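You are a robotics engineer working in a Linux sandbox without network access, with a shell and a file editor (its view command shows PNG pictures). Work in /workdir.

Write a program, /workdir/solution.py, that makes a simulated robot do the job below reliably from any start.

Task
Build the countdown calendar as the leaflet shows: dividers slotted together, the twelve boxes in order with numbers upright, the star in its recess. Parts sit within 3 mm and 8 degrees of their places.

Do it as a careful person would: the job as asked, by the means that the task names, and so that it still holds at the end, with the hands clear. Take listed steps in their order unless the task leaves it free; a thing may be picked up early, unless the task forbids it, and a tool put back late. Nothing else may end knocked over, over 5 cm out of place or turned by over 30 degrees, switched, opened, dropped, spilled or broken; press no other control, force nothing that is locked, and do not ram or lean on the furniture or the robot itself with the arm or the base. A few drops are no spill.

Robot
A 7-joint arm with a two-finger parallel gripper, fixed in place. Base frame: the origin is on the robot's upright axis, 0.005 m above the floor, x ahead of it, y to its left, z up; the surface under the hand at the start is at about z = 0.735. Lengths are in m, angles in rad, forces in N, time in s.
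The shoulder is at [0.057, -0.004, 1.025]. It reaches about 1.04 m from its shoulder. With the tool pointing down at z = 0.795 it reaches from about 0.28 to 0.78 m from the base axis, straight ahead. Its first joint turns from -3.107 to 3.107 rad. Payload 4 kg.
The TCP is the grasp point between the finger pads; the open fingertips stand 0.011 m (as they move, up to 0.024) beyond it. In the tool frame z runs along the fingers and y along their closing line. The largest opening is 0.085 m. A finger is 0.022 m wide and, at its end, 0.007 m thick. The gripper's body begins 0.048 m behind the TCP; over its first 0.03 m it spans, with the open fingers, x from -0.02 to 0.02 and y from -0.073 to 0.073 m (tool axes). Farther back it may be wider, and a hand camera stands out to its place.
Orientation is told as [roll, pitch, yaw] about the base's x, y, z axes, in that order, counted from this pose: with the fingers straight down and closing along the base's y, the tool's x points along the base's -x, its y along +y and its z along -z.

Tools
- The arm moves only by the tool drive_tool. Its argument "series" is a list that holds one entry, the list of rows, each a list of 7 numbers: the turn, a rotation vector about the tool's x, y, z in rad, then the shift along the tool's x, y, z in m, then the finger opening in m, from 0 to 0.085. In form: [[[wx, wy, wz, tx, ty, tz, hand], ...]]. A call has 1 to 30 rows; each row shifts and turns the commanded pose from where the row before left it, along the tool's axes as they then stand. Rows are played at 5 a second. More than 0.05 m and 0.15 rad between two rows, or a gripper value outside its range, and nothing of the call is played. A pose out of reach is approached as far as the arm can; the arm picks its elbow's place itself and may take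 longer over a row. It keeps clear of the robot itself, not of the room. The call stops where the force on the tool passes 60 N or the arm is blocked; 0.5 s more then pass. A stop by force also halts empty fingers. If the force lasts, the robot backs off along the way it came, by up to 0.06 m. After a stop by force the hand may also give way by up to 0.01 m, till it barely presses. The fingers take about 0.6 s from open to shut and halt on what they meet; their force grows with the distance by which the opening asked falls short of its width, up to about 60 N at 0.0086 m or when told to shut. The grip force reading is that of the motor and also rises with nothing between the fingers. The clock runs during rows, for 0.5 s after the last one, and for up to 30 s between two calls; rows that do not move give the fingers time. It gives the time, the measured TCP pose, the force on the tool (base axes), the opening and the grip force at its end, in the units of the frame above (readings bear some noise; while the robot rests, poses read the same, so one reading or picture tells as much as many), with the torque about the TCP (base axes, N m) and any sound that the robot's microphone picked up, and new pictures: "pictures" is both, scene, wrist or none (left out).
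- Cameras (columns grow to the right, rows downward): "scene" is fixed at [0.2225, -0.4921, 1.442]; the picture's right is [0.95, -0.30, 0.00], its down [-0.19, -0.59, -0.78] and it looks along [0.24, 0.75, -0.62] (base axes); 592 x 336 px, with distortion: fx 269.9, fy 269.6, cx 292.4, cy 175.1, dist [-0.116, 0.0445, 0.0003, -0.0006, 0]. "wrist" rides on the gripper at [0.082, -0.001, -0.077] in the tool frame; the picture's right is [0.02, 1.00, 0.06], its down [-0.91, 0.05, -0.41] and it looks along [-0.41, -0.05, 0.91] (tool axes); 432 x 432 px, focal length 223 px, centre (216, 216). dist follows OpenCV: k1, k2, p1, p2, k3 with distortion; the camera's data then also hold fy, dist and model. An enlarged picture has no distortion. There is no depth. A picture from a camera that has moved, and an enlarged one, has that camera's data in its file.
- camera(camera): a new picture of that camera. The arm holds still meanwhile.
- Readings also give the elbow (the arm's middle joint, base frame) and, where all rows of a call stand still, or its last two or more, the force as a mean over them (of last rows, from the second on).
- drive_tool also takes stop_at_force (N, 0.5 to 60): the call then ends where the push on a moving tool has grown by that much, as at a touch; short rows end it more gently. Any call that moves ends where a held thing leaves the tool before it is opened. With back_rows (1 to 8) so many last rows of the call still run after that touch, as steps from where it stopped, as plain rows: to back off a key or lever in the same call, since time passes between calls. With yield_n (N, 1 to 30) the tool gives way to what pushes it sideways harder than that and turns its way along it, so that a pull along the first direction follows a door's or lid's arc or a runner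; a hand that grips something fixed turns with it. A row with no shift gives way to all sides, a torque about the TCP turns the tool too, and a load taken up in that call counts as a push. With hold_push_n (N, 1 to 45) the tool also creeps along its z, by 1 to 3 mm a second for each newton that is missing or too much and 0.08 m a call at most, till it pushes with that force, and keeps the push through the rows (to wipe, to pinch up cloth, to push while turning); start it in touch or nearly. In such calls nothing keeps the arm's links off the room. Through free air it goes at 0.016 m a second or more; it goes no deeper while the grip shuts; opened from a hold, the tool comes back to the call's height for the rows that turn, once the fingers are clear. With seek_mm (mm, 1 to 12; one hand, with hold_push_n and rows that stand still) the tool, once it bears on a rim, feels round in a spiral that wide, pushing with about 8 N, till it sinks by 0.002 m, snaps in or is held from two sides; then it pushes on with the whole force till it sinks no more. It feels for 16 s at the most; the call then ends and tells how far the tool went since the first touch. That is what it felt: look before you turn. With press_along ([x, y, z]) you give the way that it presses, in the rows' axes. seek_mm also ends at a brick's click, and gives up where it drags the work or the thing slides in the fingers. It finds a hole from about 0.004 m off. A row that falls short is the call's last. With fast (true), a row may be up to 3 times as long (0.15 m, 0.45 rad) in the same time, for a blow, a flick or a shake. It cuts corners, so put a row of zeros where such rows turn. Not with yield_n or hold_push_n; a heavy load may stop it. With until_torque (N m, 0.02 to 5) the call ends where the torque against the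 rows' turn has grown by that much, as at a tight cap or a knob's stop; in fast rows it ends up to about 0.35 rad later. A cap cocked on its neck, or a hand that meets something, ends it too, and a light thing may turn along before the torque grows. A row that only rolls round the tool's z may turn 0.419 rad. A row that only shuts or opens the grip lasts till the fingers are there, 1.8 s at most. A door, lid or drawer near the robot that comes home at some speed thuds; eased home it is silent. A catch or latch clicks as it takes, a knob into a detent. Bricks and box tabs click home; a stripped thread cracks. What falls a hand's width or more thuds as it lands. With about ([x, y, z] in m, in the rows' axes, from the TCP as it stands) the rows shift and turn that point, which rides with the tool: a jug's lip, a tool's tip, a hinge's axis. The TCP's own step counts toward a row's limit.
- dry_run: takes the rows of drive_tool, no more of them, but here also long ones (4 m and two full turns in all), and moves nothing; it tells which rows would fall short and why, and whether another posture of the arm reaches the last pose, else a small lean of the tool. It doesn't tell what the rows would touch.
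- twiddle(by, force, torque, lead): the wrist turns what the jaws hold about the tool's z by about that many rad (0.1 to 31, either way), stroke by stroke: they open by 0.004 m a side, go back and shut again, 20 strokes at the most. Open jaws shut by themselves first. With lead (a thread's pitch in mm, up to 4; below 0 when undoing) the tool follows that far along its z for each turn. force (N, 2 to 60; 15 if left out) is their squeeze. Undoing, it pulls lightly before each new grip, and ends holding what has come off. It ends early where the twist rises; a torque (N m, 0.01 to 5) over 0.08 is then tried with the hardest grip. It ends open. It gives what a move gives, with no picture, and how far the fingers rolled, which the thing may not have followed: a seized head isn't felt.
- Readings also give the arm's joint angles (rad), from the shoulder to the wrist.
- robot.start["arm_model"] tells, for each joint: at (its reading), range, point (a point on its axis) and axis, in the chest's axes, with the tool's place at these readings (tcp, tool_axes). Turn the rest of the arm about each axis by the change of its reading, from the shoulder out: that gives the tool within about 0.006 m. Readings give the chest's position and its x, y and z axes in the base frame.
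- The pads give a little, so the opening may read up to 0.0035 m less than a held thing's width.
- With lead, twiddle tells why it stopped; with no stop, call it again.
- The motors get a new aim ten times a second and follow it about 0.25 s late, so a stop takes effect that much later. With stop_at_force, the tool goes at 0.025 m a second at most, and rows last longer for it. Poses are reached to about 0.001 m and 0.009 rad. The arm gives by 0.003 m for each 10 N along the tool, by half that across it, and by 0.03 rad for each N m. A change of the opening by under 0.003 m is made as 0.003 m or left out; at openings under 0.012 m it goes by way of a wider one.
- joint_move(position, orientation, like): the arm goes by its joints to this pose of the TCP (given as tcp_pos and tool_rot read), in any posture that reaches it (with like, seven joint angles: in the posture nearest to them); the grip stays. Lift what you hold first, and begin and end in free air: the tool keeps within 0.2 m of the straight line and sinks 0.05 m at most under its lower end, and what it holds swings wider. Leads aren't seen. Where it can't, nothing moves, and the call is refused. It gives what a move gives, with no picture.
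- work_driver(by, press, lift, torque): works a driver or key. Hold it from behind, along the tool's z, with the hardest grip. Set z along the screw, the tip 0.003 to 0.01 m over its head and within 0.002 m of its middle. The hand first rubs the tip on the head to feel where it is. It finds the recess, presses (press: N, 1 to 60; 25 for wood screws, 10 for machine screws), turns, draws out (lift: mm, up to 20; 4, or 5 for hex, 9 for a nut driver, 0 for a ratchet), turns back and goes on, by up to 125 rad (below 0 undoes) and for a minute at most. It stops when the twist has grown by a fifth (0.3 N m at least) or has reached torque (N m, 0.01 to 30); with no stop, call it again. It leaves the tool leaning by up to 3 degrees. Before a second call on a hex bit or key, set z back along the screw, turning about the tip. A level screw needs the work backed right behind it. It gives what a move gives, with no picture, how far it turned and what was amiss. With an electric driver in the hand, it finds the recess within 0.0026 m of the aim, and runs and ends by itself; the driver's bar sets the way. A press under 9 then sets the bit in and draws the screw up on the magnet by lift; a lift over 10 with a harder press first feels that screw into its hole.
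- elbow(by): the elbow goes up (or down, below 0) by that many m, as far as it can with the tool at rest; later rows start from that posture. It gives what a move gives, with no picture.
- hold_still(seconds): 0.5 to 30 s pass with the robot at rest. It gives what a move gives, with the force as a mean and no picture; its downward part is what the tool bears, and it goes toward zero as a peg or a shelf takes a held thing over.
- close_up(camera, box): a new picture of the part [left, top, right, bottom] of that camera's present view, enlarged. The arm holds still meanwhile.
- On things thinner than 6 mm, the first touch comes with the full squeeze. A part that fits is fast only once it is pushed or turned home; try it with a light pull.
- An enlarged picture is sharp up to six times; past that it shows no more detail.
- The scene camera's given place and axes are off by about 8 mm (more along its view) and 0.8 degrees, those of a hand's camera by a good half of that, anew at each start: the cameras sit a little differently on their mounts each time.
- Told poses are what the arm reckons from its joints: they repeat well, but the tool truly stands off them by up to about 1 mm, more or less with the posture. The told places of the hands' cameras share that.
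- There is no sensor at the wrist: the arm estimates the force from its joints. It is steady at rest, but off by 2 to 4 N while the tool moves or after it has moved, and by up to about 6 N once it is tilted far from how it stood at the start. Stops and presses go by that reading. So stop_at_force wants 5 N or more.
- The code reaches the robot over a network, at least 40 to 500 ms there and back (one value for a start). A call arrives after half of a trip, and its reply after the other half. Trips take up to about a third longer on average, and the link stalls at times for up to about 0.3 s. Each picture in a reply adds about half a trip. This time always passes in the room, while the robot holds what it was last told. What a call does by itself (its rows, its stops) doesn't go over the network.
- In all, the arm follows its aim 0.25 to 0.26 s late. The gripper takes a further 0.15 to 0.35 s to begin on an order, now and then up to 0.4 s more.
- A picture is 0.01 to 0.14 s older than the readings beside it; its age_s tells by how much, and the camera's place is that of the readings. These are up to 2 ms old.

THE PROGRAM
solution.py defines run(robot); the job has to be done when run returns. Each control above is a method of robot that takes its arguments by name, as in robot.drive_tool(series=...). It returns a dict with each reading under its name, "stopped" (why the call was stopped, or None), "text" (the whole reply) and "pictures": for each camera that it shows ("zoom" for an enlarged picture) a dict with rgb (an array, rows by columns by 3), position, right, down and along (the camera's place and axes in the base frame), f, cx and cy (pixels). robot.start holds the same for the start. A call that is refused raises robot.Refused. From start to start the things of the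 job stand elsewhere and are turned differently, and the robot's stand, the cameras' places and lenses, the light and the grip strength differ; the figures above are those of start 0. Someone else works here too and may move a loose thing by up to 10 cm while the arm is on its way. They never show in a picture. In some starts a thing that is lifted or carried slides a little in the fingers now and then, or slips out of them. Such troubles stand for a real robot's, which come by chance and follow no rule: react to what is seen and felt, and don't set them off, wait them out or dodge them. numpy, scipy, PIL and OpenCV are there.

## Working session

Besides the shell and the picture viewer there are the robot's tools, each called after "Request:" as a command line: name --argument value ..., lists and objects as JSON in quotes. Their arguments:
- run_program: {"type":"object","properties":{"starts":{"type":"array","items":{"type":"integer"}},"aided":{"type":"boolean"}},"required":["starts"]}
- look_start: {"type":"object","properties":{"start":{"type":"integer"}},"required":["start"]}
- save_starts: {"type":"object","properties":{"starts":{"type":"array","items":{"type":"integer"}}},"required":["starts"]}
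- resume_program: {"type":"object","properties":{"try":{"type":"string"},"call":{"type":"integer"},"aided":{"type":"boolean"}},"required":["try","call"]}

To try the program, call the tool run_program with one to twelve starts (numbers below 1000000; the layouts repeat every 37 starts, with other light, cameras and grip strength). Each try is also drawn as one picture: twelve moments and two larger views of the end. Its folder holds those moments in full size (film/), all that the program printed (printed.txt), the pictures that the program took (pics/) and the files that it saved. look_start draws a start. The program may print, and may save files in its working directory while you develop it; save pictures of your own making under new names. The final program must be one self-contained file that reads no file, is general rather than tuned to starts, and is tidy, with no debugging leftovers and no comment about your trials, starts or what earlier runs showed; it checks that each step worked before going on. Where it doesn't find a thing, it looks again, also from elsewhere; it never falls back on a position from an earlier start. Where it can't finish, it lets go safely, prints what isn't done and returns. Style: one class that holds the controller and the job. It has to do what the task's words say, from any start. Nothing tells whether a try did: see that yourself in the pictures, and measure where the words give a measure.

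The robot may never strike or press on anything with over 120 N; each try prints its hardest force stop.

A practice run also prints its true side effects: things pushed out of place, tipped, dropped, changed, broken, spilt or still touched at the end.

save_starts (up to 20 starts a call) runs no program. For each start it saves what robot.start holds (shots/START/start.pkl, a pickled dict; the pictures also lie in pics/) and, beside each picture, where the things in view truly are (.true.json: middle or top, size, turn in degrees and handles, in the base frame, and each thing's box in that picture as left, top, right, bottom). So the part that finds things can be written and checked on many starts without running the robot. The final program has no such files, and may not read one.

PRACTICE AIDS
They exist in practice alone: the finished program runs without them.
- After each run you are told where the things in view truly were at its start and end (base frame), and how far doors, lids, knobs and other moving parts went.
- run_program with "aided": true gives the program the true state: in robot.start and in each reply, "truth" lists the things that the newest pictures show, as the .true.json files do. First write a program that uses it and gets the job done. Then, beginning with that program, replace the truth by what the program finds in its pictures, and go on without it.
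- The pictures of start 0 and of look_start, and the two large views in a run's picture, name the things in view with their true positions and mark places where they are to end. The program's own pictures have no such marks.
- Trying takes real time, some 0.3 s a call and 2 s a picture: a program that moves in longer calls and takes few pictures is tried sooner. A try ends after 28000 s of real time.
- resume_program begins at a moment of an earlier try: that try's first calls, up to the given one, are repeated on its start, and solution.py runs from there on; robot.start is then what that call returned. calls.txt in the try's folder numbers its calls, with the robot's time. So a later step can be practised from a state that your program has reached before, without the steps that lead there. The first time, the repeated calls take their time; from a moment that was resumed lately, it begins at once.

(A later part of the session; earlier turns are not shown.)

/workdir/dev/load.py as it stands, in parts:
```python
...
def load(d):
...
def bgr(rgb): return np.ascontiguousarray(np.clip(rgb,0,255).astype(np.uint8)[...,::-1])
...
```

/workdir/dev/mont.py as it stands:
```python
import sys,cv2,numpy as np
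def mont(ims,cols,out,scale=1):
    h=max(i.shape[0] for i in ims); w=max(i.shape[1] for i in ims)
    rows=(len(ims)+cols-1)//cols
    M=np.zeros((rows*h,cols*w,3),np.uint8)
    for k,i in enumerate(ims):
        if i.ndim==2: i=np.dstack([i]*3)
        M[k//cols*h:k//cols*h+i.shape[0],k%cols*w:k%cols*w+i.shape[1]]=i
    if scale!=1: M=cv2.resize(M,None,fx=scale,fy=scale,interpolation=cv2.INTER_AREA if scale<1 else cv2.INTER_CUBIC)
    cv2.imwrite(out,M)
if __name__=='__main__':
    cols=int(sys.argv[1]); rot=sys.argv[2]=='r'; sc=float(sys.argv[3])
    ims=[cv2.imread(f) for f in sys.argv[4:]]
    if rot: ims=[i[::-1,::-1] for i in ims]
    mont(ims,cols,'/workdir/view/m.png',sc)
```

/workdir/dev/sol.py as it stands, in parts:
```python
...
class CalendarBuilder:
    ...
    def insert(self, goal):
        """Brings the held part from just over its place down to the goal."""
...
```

```bash
cd /workdir && cat src/e_control.py src/f_find.py
```

```text
class CalendarBuilder:
    """The controller and the job."""

    def __init__(self, robot):
        self.robot = robot
        self.read(robot.start)
        self.aim = self.tool
        self.gap = OPEN
        self.mount = inverse(self.tool) @ self.told_camera(robot.start["pictures"]["wrist"])
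        self.mount_error = np.eye(4)
        self.scale = 0.96
        self.tray = None
        self.parts = []
        self.held = None

    # ------------------------------------------------------------ moving

    def read(self, reply):
        self.reading = reply
        rotation = Rotation.from_euler("xyz", reply["tool_rot"]).as_rotvec()
        self.tool = shift(*reply["tcp_pos"]) @ turn(*rotation) @ DOWN

    def play(self, poses, **options):
        """Drives through the poses, one to a row. False if the arm didn't get there."""
        for first in range(0, len(poses), 30):
            rows = []
            for pose in poses[first:first + 30]:
                step = inverse(self.aim) @ pose
                row = np.round([*rotvec(step), *origin(step), self.gap], 4)
                self.aim = self.aim @ shift(*row[3:6]) @ turn(*row[:3])
                rows.append(row.tolist())
            self.read(self.robot.drive_tool(series=[rows], **options))
            miss = inverse(self.aim) @ self.tool
            short = norm(origin(miss)) > 5 * MM or norm(rotvec(miss)) > 0.04
            short = short or bool(self.reading["stopped"])
            if short:
                self.aim = self.tool
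            if self.held and self.reading["finger_gap"] < self.held.least_gap:
                self.held = None
                raise RuntimeError("it slipped out of the fingers")
            if short:
                return False
        return True

    def line(self, start, goal, step=0.045):
        """Poses from start to goal; the hand turns the way that its last joint allows."""
        a, b = start @ DOWN, goal @ DOWN
        joint = self.reading["joint angles"][6]
        joint += wrap(twist_of(start) - twist_of(self.tool))
        swing = wrap(bearing(wrist_of(goal)) - bearing(wrist_of(start)))
        wanted = twist_of(goal) - joint + swing
        spin = wanted + wrap(yaw_of(b) - yaw_of(a) - wanted)
        lean, way = tilt_of(b) - tilt_of(a), origin(b) - origin(a)
        count = int(max(norm(way) / step, (abs(spin) + norm(lean)) / 0.145)) + 1
        return [shift(*origin(a) + way * share) @ turn(*tilt_of(a) + lean * share)
                @ turn(0, 0, yaw_of(a) + spin * share) @ DOWN
                for share in np.arange(1, count + 1) / count]

    def move(self, *goals, step=0.045):
        """Moves through free air by way of the goals and comes to rest."""
        poses = [self.aim]
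        for goal in goals:
            poses += self.line(poses[-1], goal, step)
        if not self.play(poses[1:] + poses[-1:]):
            return False
        miss = inverse(self.aim) @ self.tool
        self.aim = self.aim @ shift(*origin(miss) * 0.4) @ turn(*rotvec(miss) * 0.1)
        return True

    def ease(self, goal, force=8):
        """Moves slowly towards the goal. False if something was in the way."""
        return self.play(self.line(self.aim, goal, 4 * MM) + [goal], stop_at_force=force)

    def travel(self, goal):
        """Goes to the goal over everything that stands on the table."""
        safe = TABLE_GUESS + 0.2 if self.tray is None else self.tray[2, 3] + 0.078
        for _ in range(3):
            over = [raised(pose, safe - pose[2, 3])
                    for pose in (self.aim, goal) if pose[2, 3] < safe - 2 * MM]
            if self.move(*[leaned(pose, origin(pose), FULL_REACH) for pose in over], goal):
                return
        raise RuntimeError("the arm doesn't get to where it should")

    def grip(self, gap):
        """Opens or shuts the fingers and gives the opening that they reach."""
        self.gap = float(np.clip(gap, 0, OPEN))
        self.play([self.aim] * 2)
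        return self.reading["finger_gap"]

    # ------------------------------------------------------------ looking

    @staticmethod
    def told_camera(picture):
        camera = shift(*picture["position"])
        axes = np.stack([picture["right"], picture["down"], picture["along"]], 1)
        camera[:3, :3] = Rotation.from_matrix(axes).as_matrix()
        return camera

    def view_of(self, picture, on_hand=True):
        told = self.told_camera(picture)
        view = SimpleNamespace(
            rgb=np.asarray(picture["rgb"], np.float32), f=picture["f"], told=told, camera=told,
            centre=np.array([picture["cx"], picture["cy"]]), tool=told @ inverse(self.mount),
            fingers=np.zeros(picture["rgb"].shape[:2], np.uint8))
        if on_hand:
            view.camera = told @ self.mount_error
            pad = self.reading["finger_gap"] / 2
            tip = fingertip(2 * pad)
            blocks = [(0.0115, pad - 0.0004, pad + 0.0075, tip + 0.0007, tip - 0.04),
                      (0.009, pad, pad + 0.015, tip - 0.003, tip - 0.04),
                      (0.016, pad - 0.001, pad + 0.034, tip - 0.035, tip - 0.055),
                      (0.021, 0.0, 0.075, tip - 0.047, -0.06)]
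            for half, inner, outer, low, high in blocks:
                for side in (-1, 1):
                    corners = [[x, side * y, z] for x in (-half, half)
                               for y in (inner, outer) for z in (low, high)]
                    hide(view, place(view.tool, corners))
        return view

    def picture(self, points=None, margin=0.0):
        """A view from the hand's camera: all of it, or enlarged round the points."""
        lens = self.robot.start["pictures"]["wrist"]
        size = np.array(lens["rgb"].shape[1::-1])
        if points is not None:
            seen = place(inverse(self.tool @ self.mount @ self.mount_error), np.atleast_2d(points))
            zoom = lens["f"] / np.maximum(seen[:, 2:], 0.02)
            centre = [lens["cx"], lens["cy"]]
            low = np.clip(((seen[:, :2] - margin) * zoom + centre).min(0), 0, size)
            high = np.clip(((seen[:, :2] + margin) * zoom + centre).max(0), 0, size)
            side = int(max(*(high - low), size.min() / 6))
            if side < 0.95 * size.min():
                left, top = np.clip((low + high - side) / 2, 0, size - side).astype(int).tolist()
                reply = self.robot.close_up(camera="wrist", box=[left, top, left + side, top + side])
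                return self.view_of(reply["pictures"]["zoom"])
        return self.view_of(self.robot.camera(camera="wrist")["pictures"]["wrist"])

    def viewpoint(self, point, distance, twist, tilt=0.0):
        """A tool pose that has the point that far under the camera, tilted across the arm."""
        outward = unit((point - SHOULDER) * [1, 1, 0])
        tool = turn(*outward * tilt) @ turn(0, 0, bearing(outward) - np.pi + twist) @ DOWN
        target = origin(self.mount) + distance * unit(np.array([-0.17, 0, 1]))
        return leaned(shift(*point) @ tool @ shift(*-target), point)

    # ------------------------------------------------------------ the tray

    def sight_tray(self, view, guess, yaws):
        likeness, pose = spot_tray(view, origin(guess), 0.25, yaws, self.scale)
        if likeness < 0.3:
            return None
        slack = [0.01, 0.01, 0.02, 0.01, 0.01, 0.1]
        found = fit([view], edge_model("tray", self.scale), pose, slack, 8 * MM)
        found = fit([view], edge_model("tray", self.scale), found.pose, slack, 4 * MM)
        return found if found.score > 0.55 else None

    def first_views(self):
        """Views in which to seek the tray: those at hand, then a sweep over the table."""
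        yield self.view_of(self.robot.start["pictures"]["wrist"])
        height, width = self.robot.start["pictures"]["scene"]["rgb"].shape[:2]
        reply = self.robot.close_up(camera="scene", box=[0, 0, width, height])
        yield self.view_of(reply["pictures"]["zoom"], on_hand=False)
        ahead = bearing(origin(self.tool))
        for angle in ahead + np.array([0, 0.5, 1, 0, -0.5, -1]):
            point = np.array([0.55 * np.cos(angle), 0.55 * np.sin(angle), TABLE_GUESS])
            self.travel(self.viewpoint(point, 0.4, np.pi / 2))
            yield self.picture()

    def find_tray(self):
        yaws = np.radians(np.arange(0, 360, 6))
        for view in self.first_views():
            likeness, guess = spot_tray(view, origin(self.tool), 0.7, yaws[::2], self.scale)
            if likeness > 0.35:
                self.travel(self.viewpoint(origin(guess), 0.36, np.pi / 2))
                found = self.sight_tray(self.picture(origin(guess), 0.18), guess, yaws)
                if found:
                    return found
        raise RuntimeError("the tray is nowhere to be seen")

    def calibrate(self):
        """Measures the tray's pose, the kit's scale and how the camera truly sits on the hand."""
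        sights = [self.find_tray()]
        guess = level(origin(sights[0].pose), yaw_of(sights[0].pose))
        corners = place(guess, tray_outlines()[0])
        for twist, tilt in ((2.1, 0), (1.57, -0.45), (1.2, 0.5), (0, 0), (-1.2, -0.5), (-2.0, 0)):
            self.travel(self.viewpoint(corners.mean(0), 0.24, twist, tilt))
            sights.append(self.sight_tray(self.picture(corners, 0.02), guess, [yaw_of(guess)]))
        found = [sight.edges[0] for sight in sights if sight]
        if len(found) < 5:
            raise RuntimeError("the tray can't be measured")
        model = edge_model("tray", 1.0)

        def errors(x):
            points = place(level(x[:3], x[3]), model.points * x[4])
            error = shift(*x[5:8]) @ turn(*x[8:])
            misses = [edge_errors(edges, points, edges.view.told @ error) for edges in found]
            return np.concatenate([*misses, x[5:] * 100])

        x = [*origin(guess), yaw_of(guess), self.scale, 0, 0, 0, 0, 0, 0]
        x = least_squares(errors, x, x_scale=MM).x
        x = least_squares(errors, x, loss="soft_l1", f_scale=0.7, x_scale=MM).x
        self.tray, self.scale = level(x[:3], x[3]), x[4]
        self.mount_error = shift(*x[5:8]) @ turn(*x[8:])
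        self.mat = x[2] - TRAY_HEIGHT * self.scale
        log("calib", x, [s and round(s.score, 2) for s in sights], np.median(abs(errors(x))))  #DEV
        self.models = {kind: edge_model(kind, self.scale)
                       for kind in ("tray", "long", "short", "box", "star")}

    def check_tray(self):
        """Measures the tray's pose anew from where the hand stands."""
        view = self.picture(place(self.tray, self.models["tray"].points), 0.01)
        if self.held:
            hide(view, place(view.tool @ self.held.pose, self.models[self.held.kind].points))
        slack = [MM, MM, 0.3 * MM, 0.001, 0.001, 0.01]
        found = fit([view], self.models["tray"], self.tray, slack, 3 * MM)
        log("tray", found.score, len(found.met), p6(inverse(self.tray) @ found.pose))  #DEV
        if found.score < 0.5:
            raise RuntimeError("the tray isn't where it was")
        self.tray = level([*found.pose[:2, 3], self.tray[2, 3]], yaw_of(found.pose))

    # ------------------------------------------------------------ finding the parts

    def measure(self, kind, views, guess):
        """The part that the views show at about that pose, or None."""
        views = [view for view in views if shown(view, project(view, origin(guess)[None]))[0]]
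        if not views:
            return None
        if kind in DIVIDER_LENGTH:
            slack = [0.002, 0.001, 0.001, 0.01, 0.01, 0.02]
            found = fit(views, self.models["short"], guess, slack, 2 * MM)
            clarity, kind, guess = find_ends(views, found.pose, self.scale)
            found = fit(views, self.models[kind], guess, slack, 2 * MM)
            number, pose, score = 0, found.pose, np.sqrt(clarity * found.score)
        elif kind == "box":
            found = fit(views, self.models[kind], guess, [0.002, 0.002, 0.004, 0.1, 0.1, 0.1], 4 * MM)
            likeness, number, pose = read_number(views[0], found.pose, self.scale)
            score = (likeness + found.score) / 2 * (likeness > 0.88)
        else:
            found = fit(views, self.models[kind], guess, [0.002, 0.002, 0.004, 0.05, 0.05, 0.1], 4 * MM)
            number, pose, score = 0, found.pose, found.score
        part = SimpleNamespace(kind=kind, number=number, pose=pose, score=score)
        return self.rested(part) if score > 0.6 else None

    def rested(self, part):
        """The part, set level on the tray, the mat or the table if it seems to stand on one."""
        foot = part.pose[2, 3] - KINDS[part.kind].height * self.scale
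        for ground in (self.tray[2, 3], self.mat, self.mat - MAT_THICKNESS):
            if abs(foot - ground) < 2 * MM and norm(tilt_of(part.pose)) < 0.03:
                part.pose = raised(level(origin(part.pose), yaw_of(part.pose)), ground - foot)
        return part

    def spot_blocks(self, kind, views, planes, half):
        """The boxes or stars whose tops lie in the planes, within half of their middles."""
        spotter = spot_boxes if kind == "box" else spot_star
        parts = [self.measure(kind, [view], one.pose) for view, plane in product(views, planes)
                 for one in spotter(view, plane, half, self.scale) if one.score > 0.75]
        return [part for part in parts if part]

    def spot_standing(self, views, planes, half, angles=range(180)):
        """The dividers whose top edges lie in the planes, within half of their middles."""
        length = DIVIDER_LENGTH["short"] * self.scale
        sightings = [one for plane in planes
                     for one in spot_dividers(views, plane, half, length, angles)]
        parts = []
        for one in sorted(sightings, key=lambda sighting: -sighting.score)[:30]:
            if not any(on_divider(origin(one.pose), other) for other in parts):
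                part = self.measure("short", views, one.pose)
                if part and not any(on_divider(origin(part.pose), other) for other in parts):
                    parts.append(part)
        return parts

    def planes(self, kind, x, y, grounds):
        """The planes of the tops of such parts, if they stand so high over the mat."""
        top = (KINDS[kind].height - TRAY_HEIGHT) * self.scale
        return [self.tray @ shift(x, y, top + ground) for ground in grounds]

    def stand_over(self, x, y):
        """Takes the camera over a spot, given in the tray's axes."""
        point = place(self.tray, [x, y, 0])
        point[:2] *= max(1.0, 0.4 / norm(point[:2]))
        self.gap = OPEN
        self.travel(self.viewpoint(point, 0.3, wrap(yaw_of(self.tray) - bearing(point) + np.pi)))

    def survey(self, aside=0.0, back=0.0):
        """Looks over the whole table and lists the parts."""
        columns = aside + 0.2 * np.arange(-2, 3)
        stations = [(x, -0.06, (-0.11, 0.09)) for x in columns]
        stations += [(x, 0.16, (0.08,)) for x in columns[::-1]]
        views, blocks = [], []
        for x, y, rows in stations:
            self.stand_over(x, y + back)
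            for row in np.add(rows, back):
                views.append(self.picture(place(self.tray, rectangle(0.14, 0.12) + [x, row, 0])))
                for kind in ("box", "star"):
                    planes = self.planes(kind, x, row, (0, 0.03))
                    blocks += self.spot_blocks(kind, views[-1:], planes, 0.17)
        planes = self.planes("short", 0, 0, (0, -MAT_THICKNESS))
        self.parts = best_apart(blocks, 25 * MM) + self.spot_standing(views, planes, 0.4)
        for part in self.parts: log("loose", part.kind, part.number, part.score, p6(inverse(self.tray) @ part.pose))  #DEV

    def search(self, kind, point):
        """Looks round a point from three sides and lists anew the parts that are near it."""
        x, y, _ = place(inverse(self.tray), point)
        half = 0.18 if kind in DIVIDER_LENGTH else 0.13
        views = []
        for aside, back in ((0.04, -0.11), (-0.07, 0), (0.04, 0.11)):
            self.stand_over(x + aside, y + back)
            views.append(self.picture(place(self.tray, rectangle(half, 0.12) + [x, y, 0])))
        found = best_apart(
            [part for block in ("box", "star") for part in self.spot_blocks(
                block, views, self.planes(block, x, y, (0, 0.018, 0.036)), half)], 25 * MM)
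        grounds = (0, -MAT_THICKNESS, TRAY_HEIGHT * self.scale)
        found += self.spot_standing(views, self.planes("short", x, y, grounds), 0.12)
        for part in found: log("found", part.kind, part.number, part.score, p6(inverse(self.tray) @ part.pose))  #DEV
        self.parts = found + [
            part for part in self.parts if norm((origin(part.pose) - point)[:2]) > 0.06
            and all(norm(origin(part.pose) - origin(new.pose)) > 12 * MM for new in found)]

    def look_at(self, kind, guess):
        """The part of that kind close to the guess, in a new picture, or None."""
        view = self.picture(place(guess, self.models[kind].points), 12 * MM)
        if kind in DIVIDER_LENGTH:
            parts = [self.measure(kind, [view], guess)]
        else:
            parts = self.spot_blocks(kind, [view], [guess], 10 * MM)
        for part in parts:
            log("look", kind, part and (part.kind, part.number, round(part.score, 2), p6(inverse(guess) @ part.pose)))  #DEV
            if part and part.kind == kind and norm(origin(part.pose) - origin(guess)) < 12 * MM:
                return part
        return None
```

```bash
cd /workdir && cat src/g_job.py dev/hook.py dev/load.py dev/show.py dev/ed.py dev/x_skip.py
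```

```text
    # ------------------------------------------------------------ taking a part

    def opening(self, kind):
        return KINDS[kind].width * self.scale + 8 * MM

    def grips(self, part):
        """Ways to hold a part: where on its top, which way round, and what speaks against it."""
        if part.kind == "box":
            return [(turn(0, 0, yaw), 1.0, 0.0) for yaw in np.radians(range(0, 360, 15))]
        if part.kind == "star":
            return [(turn(0, 0, yaw) @ level([0, 2.4 * MM * self.scale, 0], flip), 1.0, 0.0)
                    for yaw in np.radians(range(0, 360, 72)) for flip in (0, np.pi)]
        end = DIVIDER_LENGTH[part.kind] * self.scale / 2 - 16 * MM
        return [(level([share * end, 0, 0], flip) @ turn(0, pitch, 0), bite,
                 (share != 0 or pitch != 0 or bite < 1) + abs(share) / 4 + abs(pitch) + 1 - bite)
                for flip, share, pitch, bite in product(
                    (0, np.pi), (0, -0.5, 0.5, -1, 1), (0, -0.15, -0.3, -0.5), (1.0, 0.45))
                if bite == 1 or pitch == 0]

    def crowding(self, tool, gap, obstacles):
        """By how many millimetres the open fingers come too near to the obstacles."""
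        x, y, z = place(inverse(tool), obstacles).T
        behind = fingertip(gap) - z
        outer = gap / 2 + np.interp(behind, [4 * MM, 7 * MM], [7 * MM, 13 * MM])
        clearance = np.max([abs(x) - 11 * MM, abs(y) - outer, -behind], 0).min()
        return max(0.0, 1.5 - clearance / MM)

    def hold_for(self, pose, target, symmetry):
        """Of the target's turns, the one that suits the arm best for a part so held, and its cost."""
        def strain(turned):
            tool = raised(turned, 0.04) @ inverse(pose)
            twist = abs(twist_of(tool))
            inward = -tool[:2, 2] @ unit(wrist_of(tool)[:2])
            return (0.1 * twist ** 2 + 10 * max(0, twist - 2.5) + 10 * max(0, inward - 0.15)
                    + 300 * max(0, norm(wrist_of(tool)) - EASY_REACH))

        turns = [target @ turn(0, 0, 2 * np.pi * k / symmetry) for k in range(symmetry)]
        best = min(turns, key=strain)
        return best, strain(best)

    def plan_grasp(self, part, target):
        """The best tool pose for taking the part to the target."""
        kind, gap = KINDS[part.kind], self.opening(part.kind)
        obstacles = np.concatenate(
            [place(self.tray, self.models["tray"].points)]
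            + [place(other.pose, self.models[other.kind].points) for other in self.parts])
        options = []
        for grip, bite, cost in self.grips(part):
            depth = kind.bite * bite * self.scale
            centre = part.pose @ shift(0, 0, -depth / 2) @ grip
            upright = centre @ shift(0, 0, fingertip(kind.width * self.scale) - depth / 2) @ DOWN
            tool = leaned(upright, origin(centre), FULL_REACH)
            tips = rectangle(11 * MM, kind.width / 2 + 7 * MM, fingertip(kind.width * self.scale))
            dip = -depth - place(inverse(part.pose) @ tool, tips)[:, 2].min()
            tool = tool @ shift(0, 0, -dip)
            twist = abs(twist_of(tool))
            camera = place(inverse(self.tray) @ tool, [0.1, 0, -0.08])
            cost += 0.1 * twist ** 2 + 10 * max(0, twist - 2.5) + 20 * max(0, camera[1] - 0.19)
            cost += 25 * abs(rotvec(inverse(upright) @ tool)[0]) + self.crowding(tool, gap, obstacles)
            cost += min(2, self.hold_for(inverse(tool) @ part.pose, target, kind.symmetry)[1])
            options.append((cost, tool))
        cost, tool = min(options, key=lambda option: option[0])
        log("grasp", cost, twist_of(tool), p6(inverse(part.pose) @ tool @ DOWN), self.crowding(tool, gap, obstacles))  #DEV
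        return tool

    def take(self, part, target):
        """Looks at the part from close by, grips it and lifts it a little."""
        kind = KINDS[part.kind]
        self.gap = OPEN
        hover = self.plan_grasp(part, target) @ shift(0, 0, -0.055)
        self.travel(leaned(hover, origin(part.pose), FULL_REACH))
        seen = self.look_at(part.kind, part.pose)
        if not seen or seen.number != part.number:
            raise RuntimeError("it isn't where it was seen")
        grasp = self.plan_grasp(seen, target)
        self.gap = self.opening(part.kind)
        approach = [leaned(grasp @ shift(0, 0, -0.05), origin(part.pose), FULL_REACH),
                    grasp @ shift(0, 0, -kind.bite - 6 * MM)]
        if not (self.move(*approach) and self.ease(grasp)):
            raise RuntimeError("something is in the fingers' way")
        if self.tool[2, 3] < grasp[2, 3] - MM:
            self.move(raised(self.aim, 1.2 * MM))
        width = kind.width * self.scale
        gap = self.grip(width - kind.squeeze)
        log("gripped", (gap - width) * 1000, self.reading["grasp_force"], self.reading["force"], p6(inverse(grasp) @ self.tool))  #DEV
        least_gap = self.gap + 1.2 * MM
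        if not least_gap < gap < width + 4 * MM:
            raise RuntimeError("the fingers missed it")
        pose = inverse(self.tool) @ seen.pose
        centre = np.array([0, 0, fingertip(gap) - kind.bite / 2])
        pose = turned_about(pose, centre, [-np.arctan2(pose[1, 2], -pose[2, 2]), 0, 0])
        if part.kind in DIVIDER_LENGTH:
            pose = turned_about(pose, centre, [0, 0, -wrap(bearing(pose[:2, 0]), np.pi)])
        pose[1, 3] = (inverse(grasp) @ seen.pose)[1, 3] if part.kind == "star" else 0
        self.held = SimpleNamespace(kind=part.kind, number=part.number, pose=pose,
                                    least_gap=least_gap)
        if not self.move(raised(self.aim, 12 * MM), step=6.5 * MM):
            raise RuntimeError("it is stuck")

    def check_hold(self):
        """Measures how the part sits in the fingers."""
        held, model = self.held, self.models[self.held.kind]
        view = self.picture(place(self.tool @ held.pose, model.points), 8 * MM)
        slack = [2 * MM, 0.5 * MM, MM, 0.01, 0.03, 0.03]
        found = fit([view], model, view.tool @ held.pose, slack, 3 * MM,
                    view.tool @ shift(0, 0, 18 * MM))
        pose = inverse(view.tool) @ found.pose
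        log("hold", found.score, len(found.met), (origin(pose) - origin(held.pose)) * 1000, np.degrees(rotvec(pose @ inverse(held.pose))), origin(pose) * 1000)  #DEV
        _STATE.setdefault("hold", []).append((len(_VIEWS) - 1, held.kind, held.pose, pose))  #DEV
        if found.score > 0.5:
            held.pose = pose

    # ------------------------------------------------------------ placing a part

    def let_go(self):
        kind, self.held = self.held.kind, None
        self.grip(self.opening(kind))
        self.move(self.aim @ shift(0, 0, -0.015), self.aim @ shift(0, 0, -0.03))

    def settle(self, goal, tolerance):
        """Goes to the goal until the hand's turn about the vertical is right."""
        for _ in range(8):
            self.move(goal @ turn(0, 0, 0.02), goal)
            if abs(rotvec(inverse(goal) @ self.tool)[2]) < tolerance:
                return

    def feel_in(self, start):
        """Presses lightly from a pose in touch and feels round until the part sinks."""
        along = (start @ self.held.pose)[:3, 0]
        across = np.cross(UP, along)
        if self.held.kind in DIVIDER_LENGTH:
            path = [(0, 0), (0, 1.1), (0, -1.1), (1, -1.3), (1, 1.3), (-1, 1.3), (-1, -1.3),
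                    (0, -2.2), (0, 2.2)]
        else:
            path = [(0, 0), *ring(1.3, 7)[:, :2], *ring(2.2, 10)[:, :2]]
        for x, y in path:
            pose = shift(*(x * along + y * across - 2 * UP) * MM) @ start
            self.play([pose] * 2)
            log("feel", round(x, 1), round(y, 1), (origin(self.tool) - origin(pose)) * 1000, self.reading["force"], self.reading["wrist_torque"])  #DEV
            if self.tool[2, 3] - pose[2, 3] < 0.8 * MM:
                return True
        return False

    def insert(self, goal):
        """Brings the held part from just over its place down to the goal."""
        touch = raised(goal, KINDS[self.held.kind].sunk * self.scale)
        self.settle(raised(touch, 2 * MM), 0.002 if self.held.kind in DIVIDER_LENGTH else 0.005)
        for _ in range(4):
            if not self.feel_in(touch):
                return False
            self.ease(raised(self.aim, goal[2, 3] - self.aim[2, 3]), force=10)
            log("sunk", (origin(self.tool) - origin(goal)) * 1000, self.reading["force"])  #DEV
            if self.tool[2, 3] - goal[2, 3] < 2 * MM:
                return True
            touch = shift(*origin(self.tool) - origin(goal)) @ goal
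        return False

    def put(self, spot):
        """Puts the held part into its place."""
        kind = KINDS[self.held.kind]
        target = self.hold_for(self.held.pose, self.tray @ spot, kind.symmetry)[0]
        spot = inverse(self.tray) @ target
        clear = kind.sunk * self.scale + 16 * MM
        self.travel(raised(target, clear) @ inverse(self.held.pose))
        for _ in range(3):
            self.check_hold()
            self.check_tray()
            goal = self.tray @ spot @ inverse(self.held.pose)
            if self.insert(goal):
                self.let_go()
                return
            self.move(raised(self.aim, goal[2, 3] + clear - self.aim[2, 3]), step=0.01)
        raise RuntimeError("it doesn't go in")

    def set_down(self, spot):
        """Stands the held part on top of the tray, where it can be taken afresh."""
        held, kind = self.held, KINDS[self.held.kind]
        symmetry = 4 if held.kind == "box" else kind.symmetry
        if held.kind in DIVIDER_LENGTH:
            spot = shift(0, -(TRAY_INNER[1] + 6 * MM) * self.scale, 0)
        else:
            spot = spot @ turn(0, 0, np.pi / symmetry)
        target = self.hold_for(held.pose, self.tray @ raised(spot, kind.sunk * self.scale), symmetry)[0]
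        self.travel(raised(target, 16 * MM) @ inverse(held.pose))
        self.check_hold()
        goal = target @ inverse(held.pose)
        self.move(raised(goal, 8 * MM))
        self.ease(raised(goal, -0.5 * MM), force=6)
        self.let_go()
        return SimpleNamespace(kind=held.kind, number=held.number, pose=target)

    def held_well(self, spot):
        kind, pose = KINDS[self.held.kind], self.held.pose
        bite = fingertip(kind.width) - pose[2, 3]
        return (norm(tilt_of(DOWN @ pose)) < 0.1 and abs(pose[0, 3]) < 6 * MM
                and bite > 0.55 * kind.bite
                and self.hold_for(pose, self.tray @ spot, kind.symmetry)[1] < 2.5)

    # ------------------------------------------------------------ the job

    def steps(self):
        """The leaflet's steps: each part's kind and number, and its place in the tray."""
        def spot(x, y, z, yaw=0.0):
            return level(np.array([x, y, z]) * self.scale, yaw)

        return ([("long", 0, spot(0, y * PITCH, 0)) for y in (0.5, -0.5)]
                + [("short", 0, spot(x * PITCH, 0, 0, np.pi / 2)) for x in (-1, 1, 0)]
                + [("box", n + 1, spot((n % 4 - 1.5) * PITCH, (1 - n // 4) * PITCH, KNOB_HEIGHT))
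                   for n in range(12)]
                + [("star", 0, spot(0, RECESS_Y, STAR_HEIGHT - RECESS_DEPTH))])

    def sits_at(self, part, step):
        """Whether the part is the step's own and sits in its place."""
        kind, number, spot = step
        off = inverse(self.tray @ spot) @ part.pose
        return ((part.kind, part.number) == (kind, number) and norm(origin(off)) < 2.7 * MM
                and norm(tilt_of(off)) < 0.08
                and abs(wrap(yaw_of(off), 2 * np.pi / KINDS[kind].symmetry)) < 0.1)

    def candidates(self, step):
        """The listed parts that would do for the step, nearest first."""
        parts = [part for part in self.parts if (part.kind, part.number) == step[:2]
                 and not any(self.sits_at(part, other) for other in self.steps())]
        return sorted(parts, key=lambda part: norm(origin(part.pose) - SHOULDER))

    def build_in(self, part, step):
        """Takes the part to the step's place and checks that it sits there."""
        kind, _, spot = step
        self.parts = [other for other in self.parts if other is not part]
        self.take(part, self.tray @ spot)
        if not self.held_well(spot):
            self.take(self.set_down(spot), self.tray @ spot)
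        self.put(spot)
        self.gap = OPEN
        self.move(raised(self.aim, 0.025))
        seen = self.look_at(kind, self.tray @ spot)
        if not (seen and self.sits_at(seen, step)):
            raise RuntimeError("it doesn't sit in its place")
        self.parts.append(seen)

    def do_step(self, step):
        log("=====", *step[:2])  #DEV
        for _ in range(4):
            for aside, back in ((0, 0), (0.1, -0.1)):
                if any(self.sits_at(part, step) for part in self.parts):
                    return
                if not self.candidates(step):
                    if _STATE.get("skip"): print("SKIP", *step[:2]); return  #DEV
                    self.survey(aside, back)
            if not self.candidates(step):
                raise RuntimeError("it is nowhere to be seen")
            try:
                return self.build_in(self.candidates(step)[0], step)
            except RuntimeError as trouble:
                log("TROUBLE", trouble, p6(inverse(self.tray) @ self.tool @ DOWN)); print(len(_REC), *step[:2], trouble)  #DEV
                if self.held:
                    self.set_down(step[2])
                point = origin(self.tool)
                self.grip(max(self.gap, self.opening(step[0])))
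                self.move(raised(self.aim, 0.03))
                self.search(step[0], point)
        raise RuntimeError("it wouldn't go into its place")

    def run(self):
        self.calibrate()
        self.survey()
        for step in self.steps():
            self.do_step(step)
        self.stand_over(0, 0)


def run(robot):
    CalendarBuilder(robot).run()


# ---- dev hook
import pickle as _pk, traceback as _tb, time as _tm
np.set_printoptions(precision=4, suppress=True, linewidth=200)
_LOG = []; _REC = []; _VIEWS = []; _STATE = {}
def log(*a):
    _LOG.append(f"[{len(_REC)}] " + " ".join(f"{x:.4g}" if isinstance(x, (float, np.floating)) else str(x) for x in a))
def p6(T): return np.r_[origin(T) * 1000, np.degrees(rotvec(T))].round(2)
class _Rec:
    def __init__(s, r): s.r = r; s.start = r.start; s.Refused = r.Refused
    def __getattr__(s, n):
        def f(**k):
            o = getattr(s.r, n)(**k)
            q = dict(o); q["pictures"] = {c: {a: b for a, b in p.items() if a != "rgb"} for c, p in o.get("pictures", {}).items()}
            _REC.append((n, k, q))
            if o.get("stopped"): log("STOP", o["stopped"][:90], o.get("force"), o.get("finger_gap"))
            for key in o:
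                if key not in _KEYS: log("KEY", key, o[key])
            return o
        return f
_KEYS = {'stopped', 'text', 'clock', 'tcp_pos', 'tool_rot', 'force', 'wrist_torque', 'finger_gap', 'grasp_force', 'joint angles', 'elbow', "joints allow a turn about the tool's z of", 'chest position', 'chest axes', 'pictures', 'taken', 'truth', 'mean force'}
class _K(set):
    def __contains__(s, k): return set.__contains__(s, k) or 'times; it has' in k or k.startswith('stopped in')
_KEYS = _K(_KEYS)
_view_of = CalendarBuilder.view_of
def _vo(self, picture, on_hand=True):
    import sys
    v = _view_of(self, picture, on_hand); fr = sys._getframe(1); names = []
    while fr and len(names) < 5: names.append(fr.f_code.co_name); fr = fr.f_back
    v.call = len(_REC)
    _VIEWS.append(dict(call=len(_REC), by=names, f=v.f, told=v.told, camera=v.camera, centre=v.centre, tool=v.tool, gap=self.reading["finger_gap"], fingers=cv2.imencode(".png", v.fingers)[1], sum=int(picture["rgb"].sum())))
    return v
CalendarBuilder.view_of = _vo
def run(robot):
    b = CalendarBuilder(_Rec(robot)); t0 = _tm.time()
    try:
        _main(b)
    except Exception:
        log(_tb.format_exc()); print(_tb.format_exc()[-600:])
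    finally:
        log("real time", _tm.time() - t0, "cpu", _tm.process_time())
        open("log.txt", "w").write("\n".join(_LOG) + "\n")
        _pk.dump(dict(rec=_REC, views=_VIEWS, state={k: v for k, v in vars(b).items() if k in ("tray", "scale", "mount", "mount_error", "mat")}, extra=_STATE), open("rec.pkl", "wb"))
def _main(b): b.run()
import sys,glob,pickle,cv2,numpy as np,json,os
sys.path.insert(0,'/workdir/dev')
import sol
from sol import *
from mont import mont
def load(d):
    R=pickle.load(open(d+'/rec.pkl','rb'))
    files={}
    cache=d+'/sums.json'
    if os.path.exists(cache): files={int(k):v for k,v in json.load(open(cache)).items()}
    else:
        for f in sorted(glob.glob(d+'/pics/*.png')): files[int(cv2.imread(f).sum())]=f
        json.dump(files,open(cache,'w'))
    vs=[]
    for m in R['views']:
        v=V(**m); v.file=files.get(m['sum']); v._fp=v.__dict__.pop('fingers'); vs.append(v)
    return R,vs
class V(SimpleNamespace):
    def __getattr__(s,n):
        if n=='rgb': s.rgb=cv2.imread(s.file)[...,::-1].astype(np.float32); return s.rgb
        if n=='fingers': s.fingers=cv2.imdecode(s._fp,0); return s.fingers
        raise AttributeError(n)
def bgr(rgb): return np.ascontiguousarray(np.clip(rgb,0,255).astype(np.uint8)[...,::-1])
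def draw(v,pts,im=None,col=(255,255,0),z=2):
    if im is None: im=cv2.resize(bgr(v.rgb),None,fx=z,fy=z,interpolation=cv2.INTER_CUBIC)
    for p in project(v,np.atleast_2d(pts)): cv2.circle(im,tuple(np.int32(np.clip(p*z-0.5,-9e3,9e3)*16)),16,col,-1,cv2.LINE_AA,4)
    return im
COL='green white gold pink blue red teal cream yellow purple silver brown'.split()
def truth(k):
    T=[]
    for f in sorted(glob.glob(f'/workdir/shots/{k}/pics/*.true.json')):
        d=json.load(open(f)); L=d if isinstance(d,list) else d.get('things',d)
        for t in L:
            if not any(t['name']==u['name'] and t['centre']==u['centre'] for u in T): T.append(t)
    for t in T:
        if 'countdown box' in t['name']: t['n']=COL.index(t['name'].split()[0])+1
    return T
def builder(R):
    b=CalendarBuilder.__new__(CalendarBuilder); b.__dict__.update(R['state']); b.loose=[]; b.held=None
    b.models={k:edge_model(k,b.scale) for k in ("tray","long","short","box","star")}
    return b
# show.py rundir cols scale call [call...]  (calls: a or a-b)
import sys; sys.path.insert(0,'/workdir/dev')
from load import *
R,vs=load(sys.argv[1]); ims=[]
for a in sys.argv[4:]:
    lo,hi=(map(int,a.split('-')) if '-' in a else (int(a),int(a)))
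    for v in vs:
        if lo<=v.call<=hi and v.file:
            im=bgr(v.rgb); cv2.putText(im,f"{v.call} {v.by[1]}",(4,16),0,0.55,(0,0,0),3); cv2.putText(im,f"{v.call} {v.by[1]}",(4,16),0,0.55,(255,255,255),1); ims.append(im)
mont(ims,int(sys.argv[2]),'/workdir/view/m.png',float(sys.argv[3]))
def sub(f,*pairs):
    p='/workdir/src/'+f+'.py'; s=open(p).read()
    for a,b in zip(pairs[::2],pairs[1::2]):
        assert s.count(a)==1,(f,s.count(a),a[:80]); s=s.replace(a,b)
    open(p,'w').write(s)
def between(f,a,b,new):
    p='/workdir/src/'+f+'.py'; s=open(p).read(); i=s.index(a); j=s.index(b,i+1) if b else len(s)
    open(p,'w').write(s[:i]+new+s[j:])
_STATE["skip"]=True
```

```bash
cd /workdir && for k in 21 32 19; do echo "#### $k"; grep -v "loose box" runs/013_start$k/log.txt | cut -c1-200 | head -40; done
```

```text
#### 21
[15] calib [ 0.4299  0.521   0.7828 -0.6035  0.994  -0.0006  0.0065  0.0033 -0.0036 -0.0012 -0.0052] [0.98, 0.98, 0.98, 0.97, 0.98, 0.97, 0.98] 0.205
[40] loose star 0 1 [366.46 -73.04 -13.85  -0.04   0.41  20.95]
[40] loose short 0 0.8904 [224.17  34.97  -3.98   0.     0.     0.02]
[40] loose short 0 0.8968 [231.    92.59  -3.98   0.     0.     1.63]
[40] loose long 0 0.838 [-234.18  114.31   -4.56   -2.35   -0.07   -0.03]
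[40] loose long 0 0.868 [-234.02   59.56   -3.98    0.      0.      0.01]
[40] loose short 0 0.904 [224.95 112.35  -3.98   0.     0.    -0.72]
[40] ===== long 0
[40] grasp 1.355 1.259 [ 0.21 -0.64  9.35  2.18  0.7   0.  ] 0
[42] look long ('long', 0, np.float64(0.78), array([-0.19, -0.06,  0.  ,  0.  ,  0.  ,  0.02]))
[42] grasp 1.355 1.259 [ 0.21 -0.64  9.35  2.18  0.7  -0.  ] 0
[45] gripped -0.2819 35.7 [-1.3, 1.8, 1.1] [ 0.07 -0.68  0.29  0.    0.1  -0.04]
[48] hold 0.7234 34 [ 0.4929 -0.1972  0.1297] [-0.0446 -0.6623  0.1304] [ 0.5009 -0.1972  9.1779]
[49] tray 0.9725 212 [ 0.11 -0.04 -0.1  -0.01  0.    0.03]
[51] feel 0 0 [0.2526 0.1994 0.279 ] [-0.9, 1.5, -0.6] [-0.07, -0.13, -0.01]
[52] sunk [-0.2474  0.3994  0.6976] [-1.0, 2.0, 0.4]
[56] look long ('long', 0, np.float64(0.72), array([-0.53,  0.01,  0.19,  0.01, -0.01, -0.09]))
[56] ===== long 0
[56] grasp 5.086 -1.585 [  47.31   -2.67   11.46  -44.46   12.05 -171.95] 0
[58] look long None
[58] TROUBLE it isn't where it was seen [-160.72  106.85   55.06  -44.7     8.44 -172.63]
[66] found box 2 0.9892 [-220.01  -40.85    7.95    0.      0.    122.3 ]
[66] found box 4 0.9875 [-138.12  -45.53   11.02    0.3     0.11  178.94]
[66] found long 0 0.8361 [-233.97  114.66   -3.98    0.      0.     -0.06]
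[66] grasp 4.314 -1.536 [  83.76   -1.89   11.34  -44.08    8.65 -172.84] 0
[68] look long None
[68] TROUBLE it isn't where it was seen [-124.47  107.29   55.26  -43.68    8.92 -172.9 ]
[76] found box 4 0.9884 [-137.65  -45.27   11.7    -0.11   -0.11  178.92]
[76] found short 0 0.6318 [-27.51  21.86  -0.19  -0.22  -0.04  -0.06]
[76] found long 0 0.7438 [-233.73  114.44   -3.98    0.      0.      0.04]
[76] grasp 4.313 -1.534 [  83.76   -1.89   11.34  -44.06    8.65 -172.85] 0
[78] look long None
[78] TROUBLE it isn't where it was seen [-123.02  108.53   55.16  -43.97    8.4  -172.62]
[86] found box 4 0.9875 [-137.85  -45.33   10.45    0.06    0.13  178.93]
[86] found long 0 0.6794 [-230.94  114.51   -3.98    0.      0.      0.01]
[86] found short 0 0.6062 [-27.69  21.94  -0.12  -0.19   0.05  -0.06]
[86] grasp 4.312 -1.531 [  83.75   -1.89   11.34  -44.04    8.65 -172.85] 0
[88] look long None
[88] TROUBLE it isn't where it was seen [-120.71  107.82   56.26  -43.86    8.79 -172.95]
[96] found box 4 0.9891 [-137.77  -45.22   11.65   -0.23    0.01  178.93]
#### 32
[14] calib [ 0.3626  0.5301  0.7696 -0.5405  0.9564 -0.0017  0.0017 -0.0001 -0.0073 -0.0018 -0.0077] [0.98, 0.98, 0.98, 0.97, 0.97, 0.99, 0.98] 0.1663
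[39] loose star 0 1 [354.27  61.72 -15.3    0.     0.    15.95]
[39] loose short 0 0.9185 [215.43  63.15  -3.83   0.     0.     0.49]
[39] loose short 0 0.9106 [228.29 103.04  -3.83   0.     0.     2.66]
[39] loose short 0 0.8634 [214.44  31.87  -2.33  -0.    -6.63 179.86]
[39] loose long 0 0.8711 [-225.34   58.73   -3.83   -0.     -0.   -180.  ]
[39] loose long 0 0.8646 [-210.38  127.12   -3.83    0.      0.    174.26]
[39] ===== long 0
[39] grasp 1.488 1.182 [ 35.04   0.     9.47   0.     0.   180.  ] 0
[41] look long None
[41] TROUBLE it isn't where it was seen [-260.08   57.53   60.91    1.09    0.4     0.14]
[49] found box 11 0.9911 [-216.54   20.6     9.85    0.12   -0.24  104.05]
[49] found box 3 0.9764 [-154.78   -3.38   11.66    0.06   -0.98  -98.25]
[49] found long 0 0.7649 [-224.6    58.64   -3.83    0.      0.     -0.01]
[49] found long 0 0.7725 [-210.28  126.78   -3.83    0.      0.    174.27]
[49] grasp 1.488 1.183 [-35.04  -0.     9.47   0.     0.     0.  ] 0
[51] look long None
[51] TROUBLE it isn't where it was seen [-259.29   57.19   60.71    1.32    0.63   -0.15]
[59] found box 11 0.9912 [-216.42   20.8    10.      0.1    -0.12  104.01]
[59] found box 3 0.9609 [-153.43   -2.77    7.65   -0.     -0.    -97.81]
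[59] found long 0 0.7235 [-224.76   58.71   -3.83    0.      0.     -0.01]
[59] found long 0 0.7157 [-210.35  127.08   -3.83    0.      0.    174.31]
[59] grasp 1.488 1.183 [-35.04  -0.     9.47   0.     0.    -0.  ] 0
[61] look long None
[61] TROUBLE it isn't where it was seen [-258.4    57.84   61.81    1.2     0.23   -0.03]
[69] found box 11 0.9911 [-216.29   20.76    9.86    0.14   -0.16  104.01]
[69] found box 3 0.975 [-152.24   -2.87    9.91    0.63   -0.06  -97.83]
[69] found long 0 0.7241 [-224.64   58.72   -3.83    0.      0.     -0.03]
[69] found long 0 0.7434 [-210.18  127.1    -3.83    0.      0.    174.28]
[69] grasp 1.488 1.183 [-35.04   0.     9.47   0.     0.     0.  ] 0
[71] look long None
[71] TROUBLE it isn't where it was seen [-258.94   57.98   60.81    1.09    0.23   -0.03]
[79] found box 11 0.9906 [-216.47   20.91    9.81    0.19   -0.24  103.96]
[79] found box 3 0.9829 [-151.69   -3.41    7.65   -0.     -0.    -97.95]
[79] found long 0 0.7592 [-224.67   58.84   -3.83    0.      0.     -0.02]
[79] found long 0 0.7512 [-210.25  127.24   -3.83    0.      0.    174.27]
[79] Traceback (most recent call last):
  File "solution.py", line 1189, in run
    _main(b)
    ~~~~~^^^
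#### 19
[14] calib [ 0.4918  0.4028  0.7839 -0.8705  0.9331  0.0019  0.0039  0.003  -0.0043 -0.0011  0.0058] [0.98, 0.97, 0.98, 0.99, 0.97, 0.98, 0.98] 0.2675
[39] loose star 0 1 [335.23 -93.4  -14.93   0.     0.    11.15]
[39] loose star 0 0.64 [313.35 -75.1   14.94   5.48   1.86  12.29]
[39] loose short 0 0.8911 [210.59 117.79  -0.99  -1.68   0.07   0.02]
[39] loose short 0 0.8698 [213.71  46.77  -1.37  -0.34   0.02  -0.99]
[39] loose long 0 0.8391 [-199.08  118.31   -3.73    0.      0.    177.75]
[39] loose long 0 0.6196 [-216.1    50.99   -3.73    0.      0.     -0.02]
[39] loose short 0 0.9054 [210.58  76.2   -1.31   1.06   0.07   0.02]
[39] ===== long 0
[39] grasp 0.3767 1.204 [ 0.    0.    9.82  0.    0.   -0.  ] 0
[41] look long ('short', 0, np.float64(0.61), array([-23.79,  -0.56,   0.  ,   0.  ,   0.  ,   0.1 ]))
[41] TROUBLE it isn't where it was seen [-215.98   50.94   61.08   -0.23   -0.      0.2 ]
[49] found box 3 0.9916 [-264.91  -16.16   10.44   -0.29   -0.    146.9 ]
[49] found box 5 0.9867 [-137.87  -16.39    7.46    0.      0.     66.01]
[49] found box 9 0.9735 [-234.4   -75.93    7.46    0.      0.    -73.88]
[49] found box 11 0.9355 [-152.43  -94.96    7.46    0.      0.    152.64]
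[49] found long 0 0.7162 [-217.58   53.95   -3.73   -0.     -0.   -179.99]
[49] found long 0 0.7557 [-199.43  118.86   -6.9     0.39   -0.82  177.72]
[49] grasp 0.3767 1.204 [  0.     0.     9.82   0.     0.   180.  ] 0
[51] look long ('long', 0, np.float64(0.78), array([ 1.23,  0.96,  0.  ,  0.  ,  0.  , -0.  ]))
[51] grasp 0.3762 1.202 [  0.     0.     9.82   0.     0.   180.  ] 0
[54] gripped 0.0006996 51.6 [-0.9, 0.0, 0.0] [-0.07  0.4  -0.2   0.    0.    0.03]
[57] hold 0.875 42 [ 0.6772 -0.4526  0.3085] [-0.0965 -1.2183  0.1599] [ 0.7425 -0.4526 10.3256]
[58] tray 0.9735 220 [ 0.15 -0.67  0.36  0.01  0.01  0.04]
[61] feel 0 0 [-0.3917  0.415   0.285 ] [-1.2, -0.8, 1.3] [0.33, -0.25, -0.02]
[62] sunk [0.0083 0.215  0.778 ] [-0.2, 0.1, 2.8]
[66] look long ('long', 0, np.float64(0.76), array([ 0.36,  0.06,  0.25,  0.  , -0.21, -0.32]))
[66] ===== long 0
[66] grasp 1.69 1.307 [-67.98   0.     9.82  -0.    -0.   180.  ] 0
[68] look long None
[68] TROUBLE it isn't where it was seen [-131.87  114.65   56.78    1.9     0.53   -2.36]
[76] found box 3 0.9911 [-266.89  -15.89    7.46    0.      0.    146.8 ]
[76] found box 5 0.9487 [-139.69  -16.17    7.46    0.      0.     65.8 ]
[76] found long 0 0.792 [-200.33  119.2    -1.48    1.24   -0.69  178.21]
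[76] grasp 1.693 1.32 [-67.98   0.     9.82  -0.    -0.   180.  ] 0
[78] look long None
[78] TROUBLE it isn't where it was seen [-131.29  115.34   62.08    1.73    0.95   -1.68]
[86] found box 3 0.9904 [-267.01  -15.58    7.46    0.      0.    146.98]
[86] found box 5 0.9484 [-140.83  -14.81   12.32   -0.09   -0.9    66.15]
[86] found long 0 0.7371 [-200.1   119.93   -3.73    0.      0.    178.38]
```

```bash
cd /workdir && cat > /tmp/a.py <<'E'
import sys; sys.path.insert(0,'/workdir/dev')
from load import *
ims=[]
for k,calls in ((21,(42,58,68)),(32,(41,)),(19,(41,51,68)),(22,(61,71,95,105))):
    R,vs=load(f'runs/013_start{k}')
    for v in vs:
        if v.call in calls and v.file:
            im=bgr(v.rgb); 
            c,_=cv2.findContours(v.fingers,cv2.RETR_LIST,cv2.CHAIN_APPROX_SIMPLE); cv2.drawContours(im,c,-1,(0,255,0),1)
            cv2.putText(im,f"{k} {v.call} {v.by[2]}",(4,16),0,0.55,(0,0,0),3); cv2.putText(im,f"{k} {v.call} {v.by[2]}",(4,16),0,0.55,(255,255,255),1); ims.append(im)
mont(ims,4,'/workdir/view/m.png',1.0)
E
python3 /tmp/a.py; grep -v "loose box" runs/013_start19/log.txt | cut -c1-200 | tail -n +41 | head -20
```

```text
[86] grasp 1.789 -1.803 [-36.74   0.    11.18   0.    -8.59  -0.  ] 0
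[88] KEY out of reach, approached as far as the arm can row 6 (row 6: joint 7 at its end (1 is at the shoulder); short by 0.001 m and 0.087 rad)
[90] KEY out of reach, approached as far as the arm can row 17 (row 17: joint 7 at its end (1 is at the shoulder); short by 0.0 m and 0.105 rad)
[92] KEY out of reach, approached as far as the arm can row 17 (row 17: joint 7 at its end (1 is at the shoulder); short by 0.001 m and 0.087 rad)
[92] TROUBLE the arm doesn't get to where it should [-154.31  116.44   74.08    9.09    5.3    93.71]
[101] found box 3 0.9903 [-266.95  -15.66    7.46    0.      0.    146.81]
[101] found box 5 0.9571 [-139.68  -16.07    7.46    0.      0.     65.88]
[101] found long 0 0.7663 [-200.73  119.55   -0.27    0.77   -0.92  177.98]
[101] grasp 1.691 1.313 [-67.98   0.     9.82  -0.     0.   180.  ] 0
[103] look long None
[103] TROUBLE it isn't where it was seen [-132.01  115.42   63.28    1.9     0.6    -2.02]
[111] found box 3 0.9888 [-266.7   -14.99   10.07    0.65    0.23  146.77]
[111] found box 5 0.9492 [-140.84  -14.78   12.56    0.01   -1.09   66.08]
[111] found long 0 0.7798 [-200.46  119.53   -3.73    0.      0.    177.73]
[111] Traceback (most recent call last):
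  File "solution.py", line 1189, in run
    _main(b)
    ~~~~~^^^
  File "solution.py", line 1196, in _main
    def _main(b): b.run()
```

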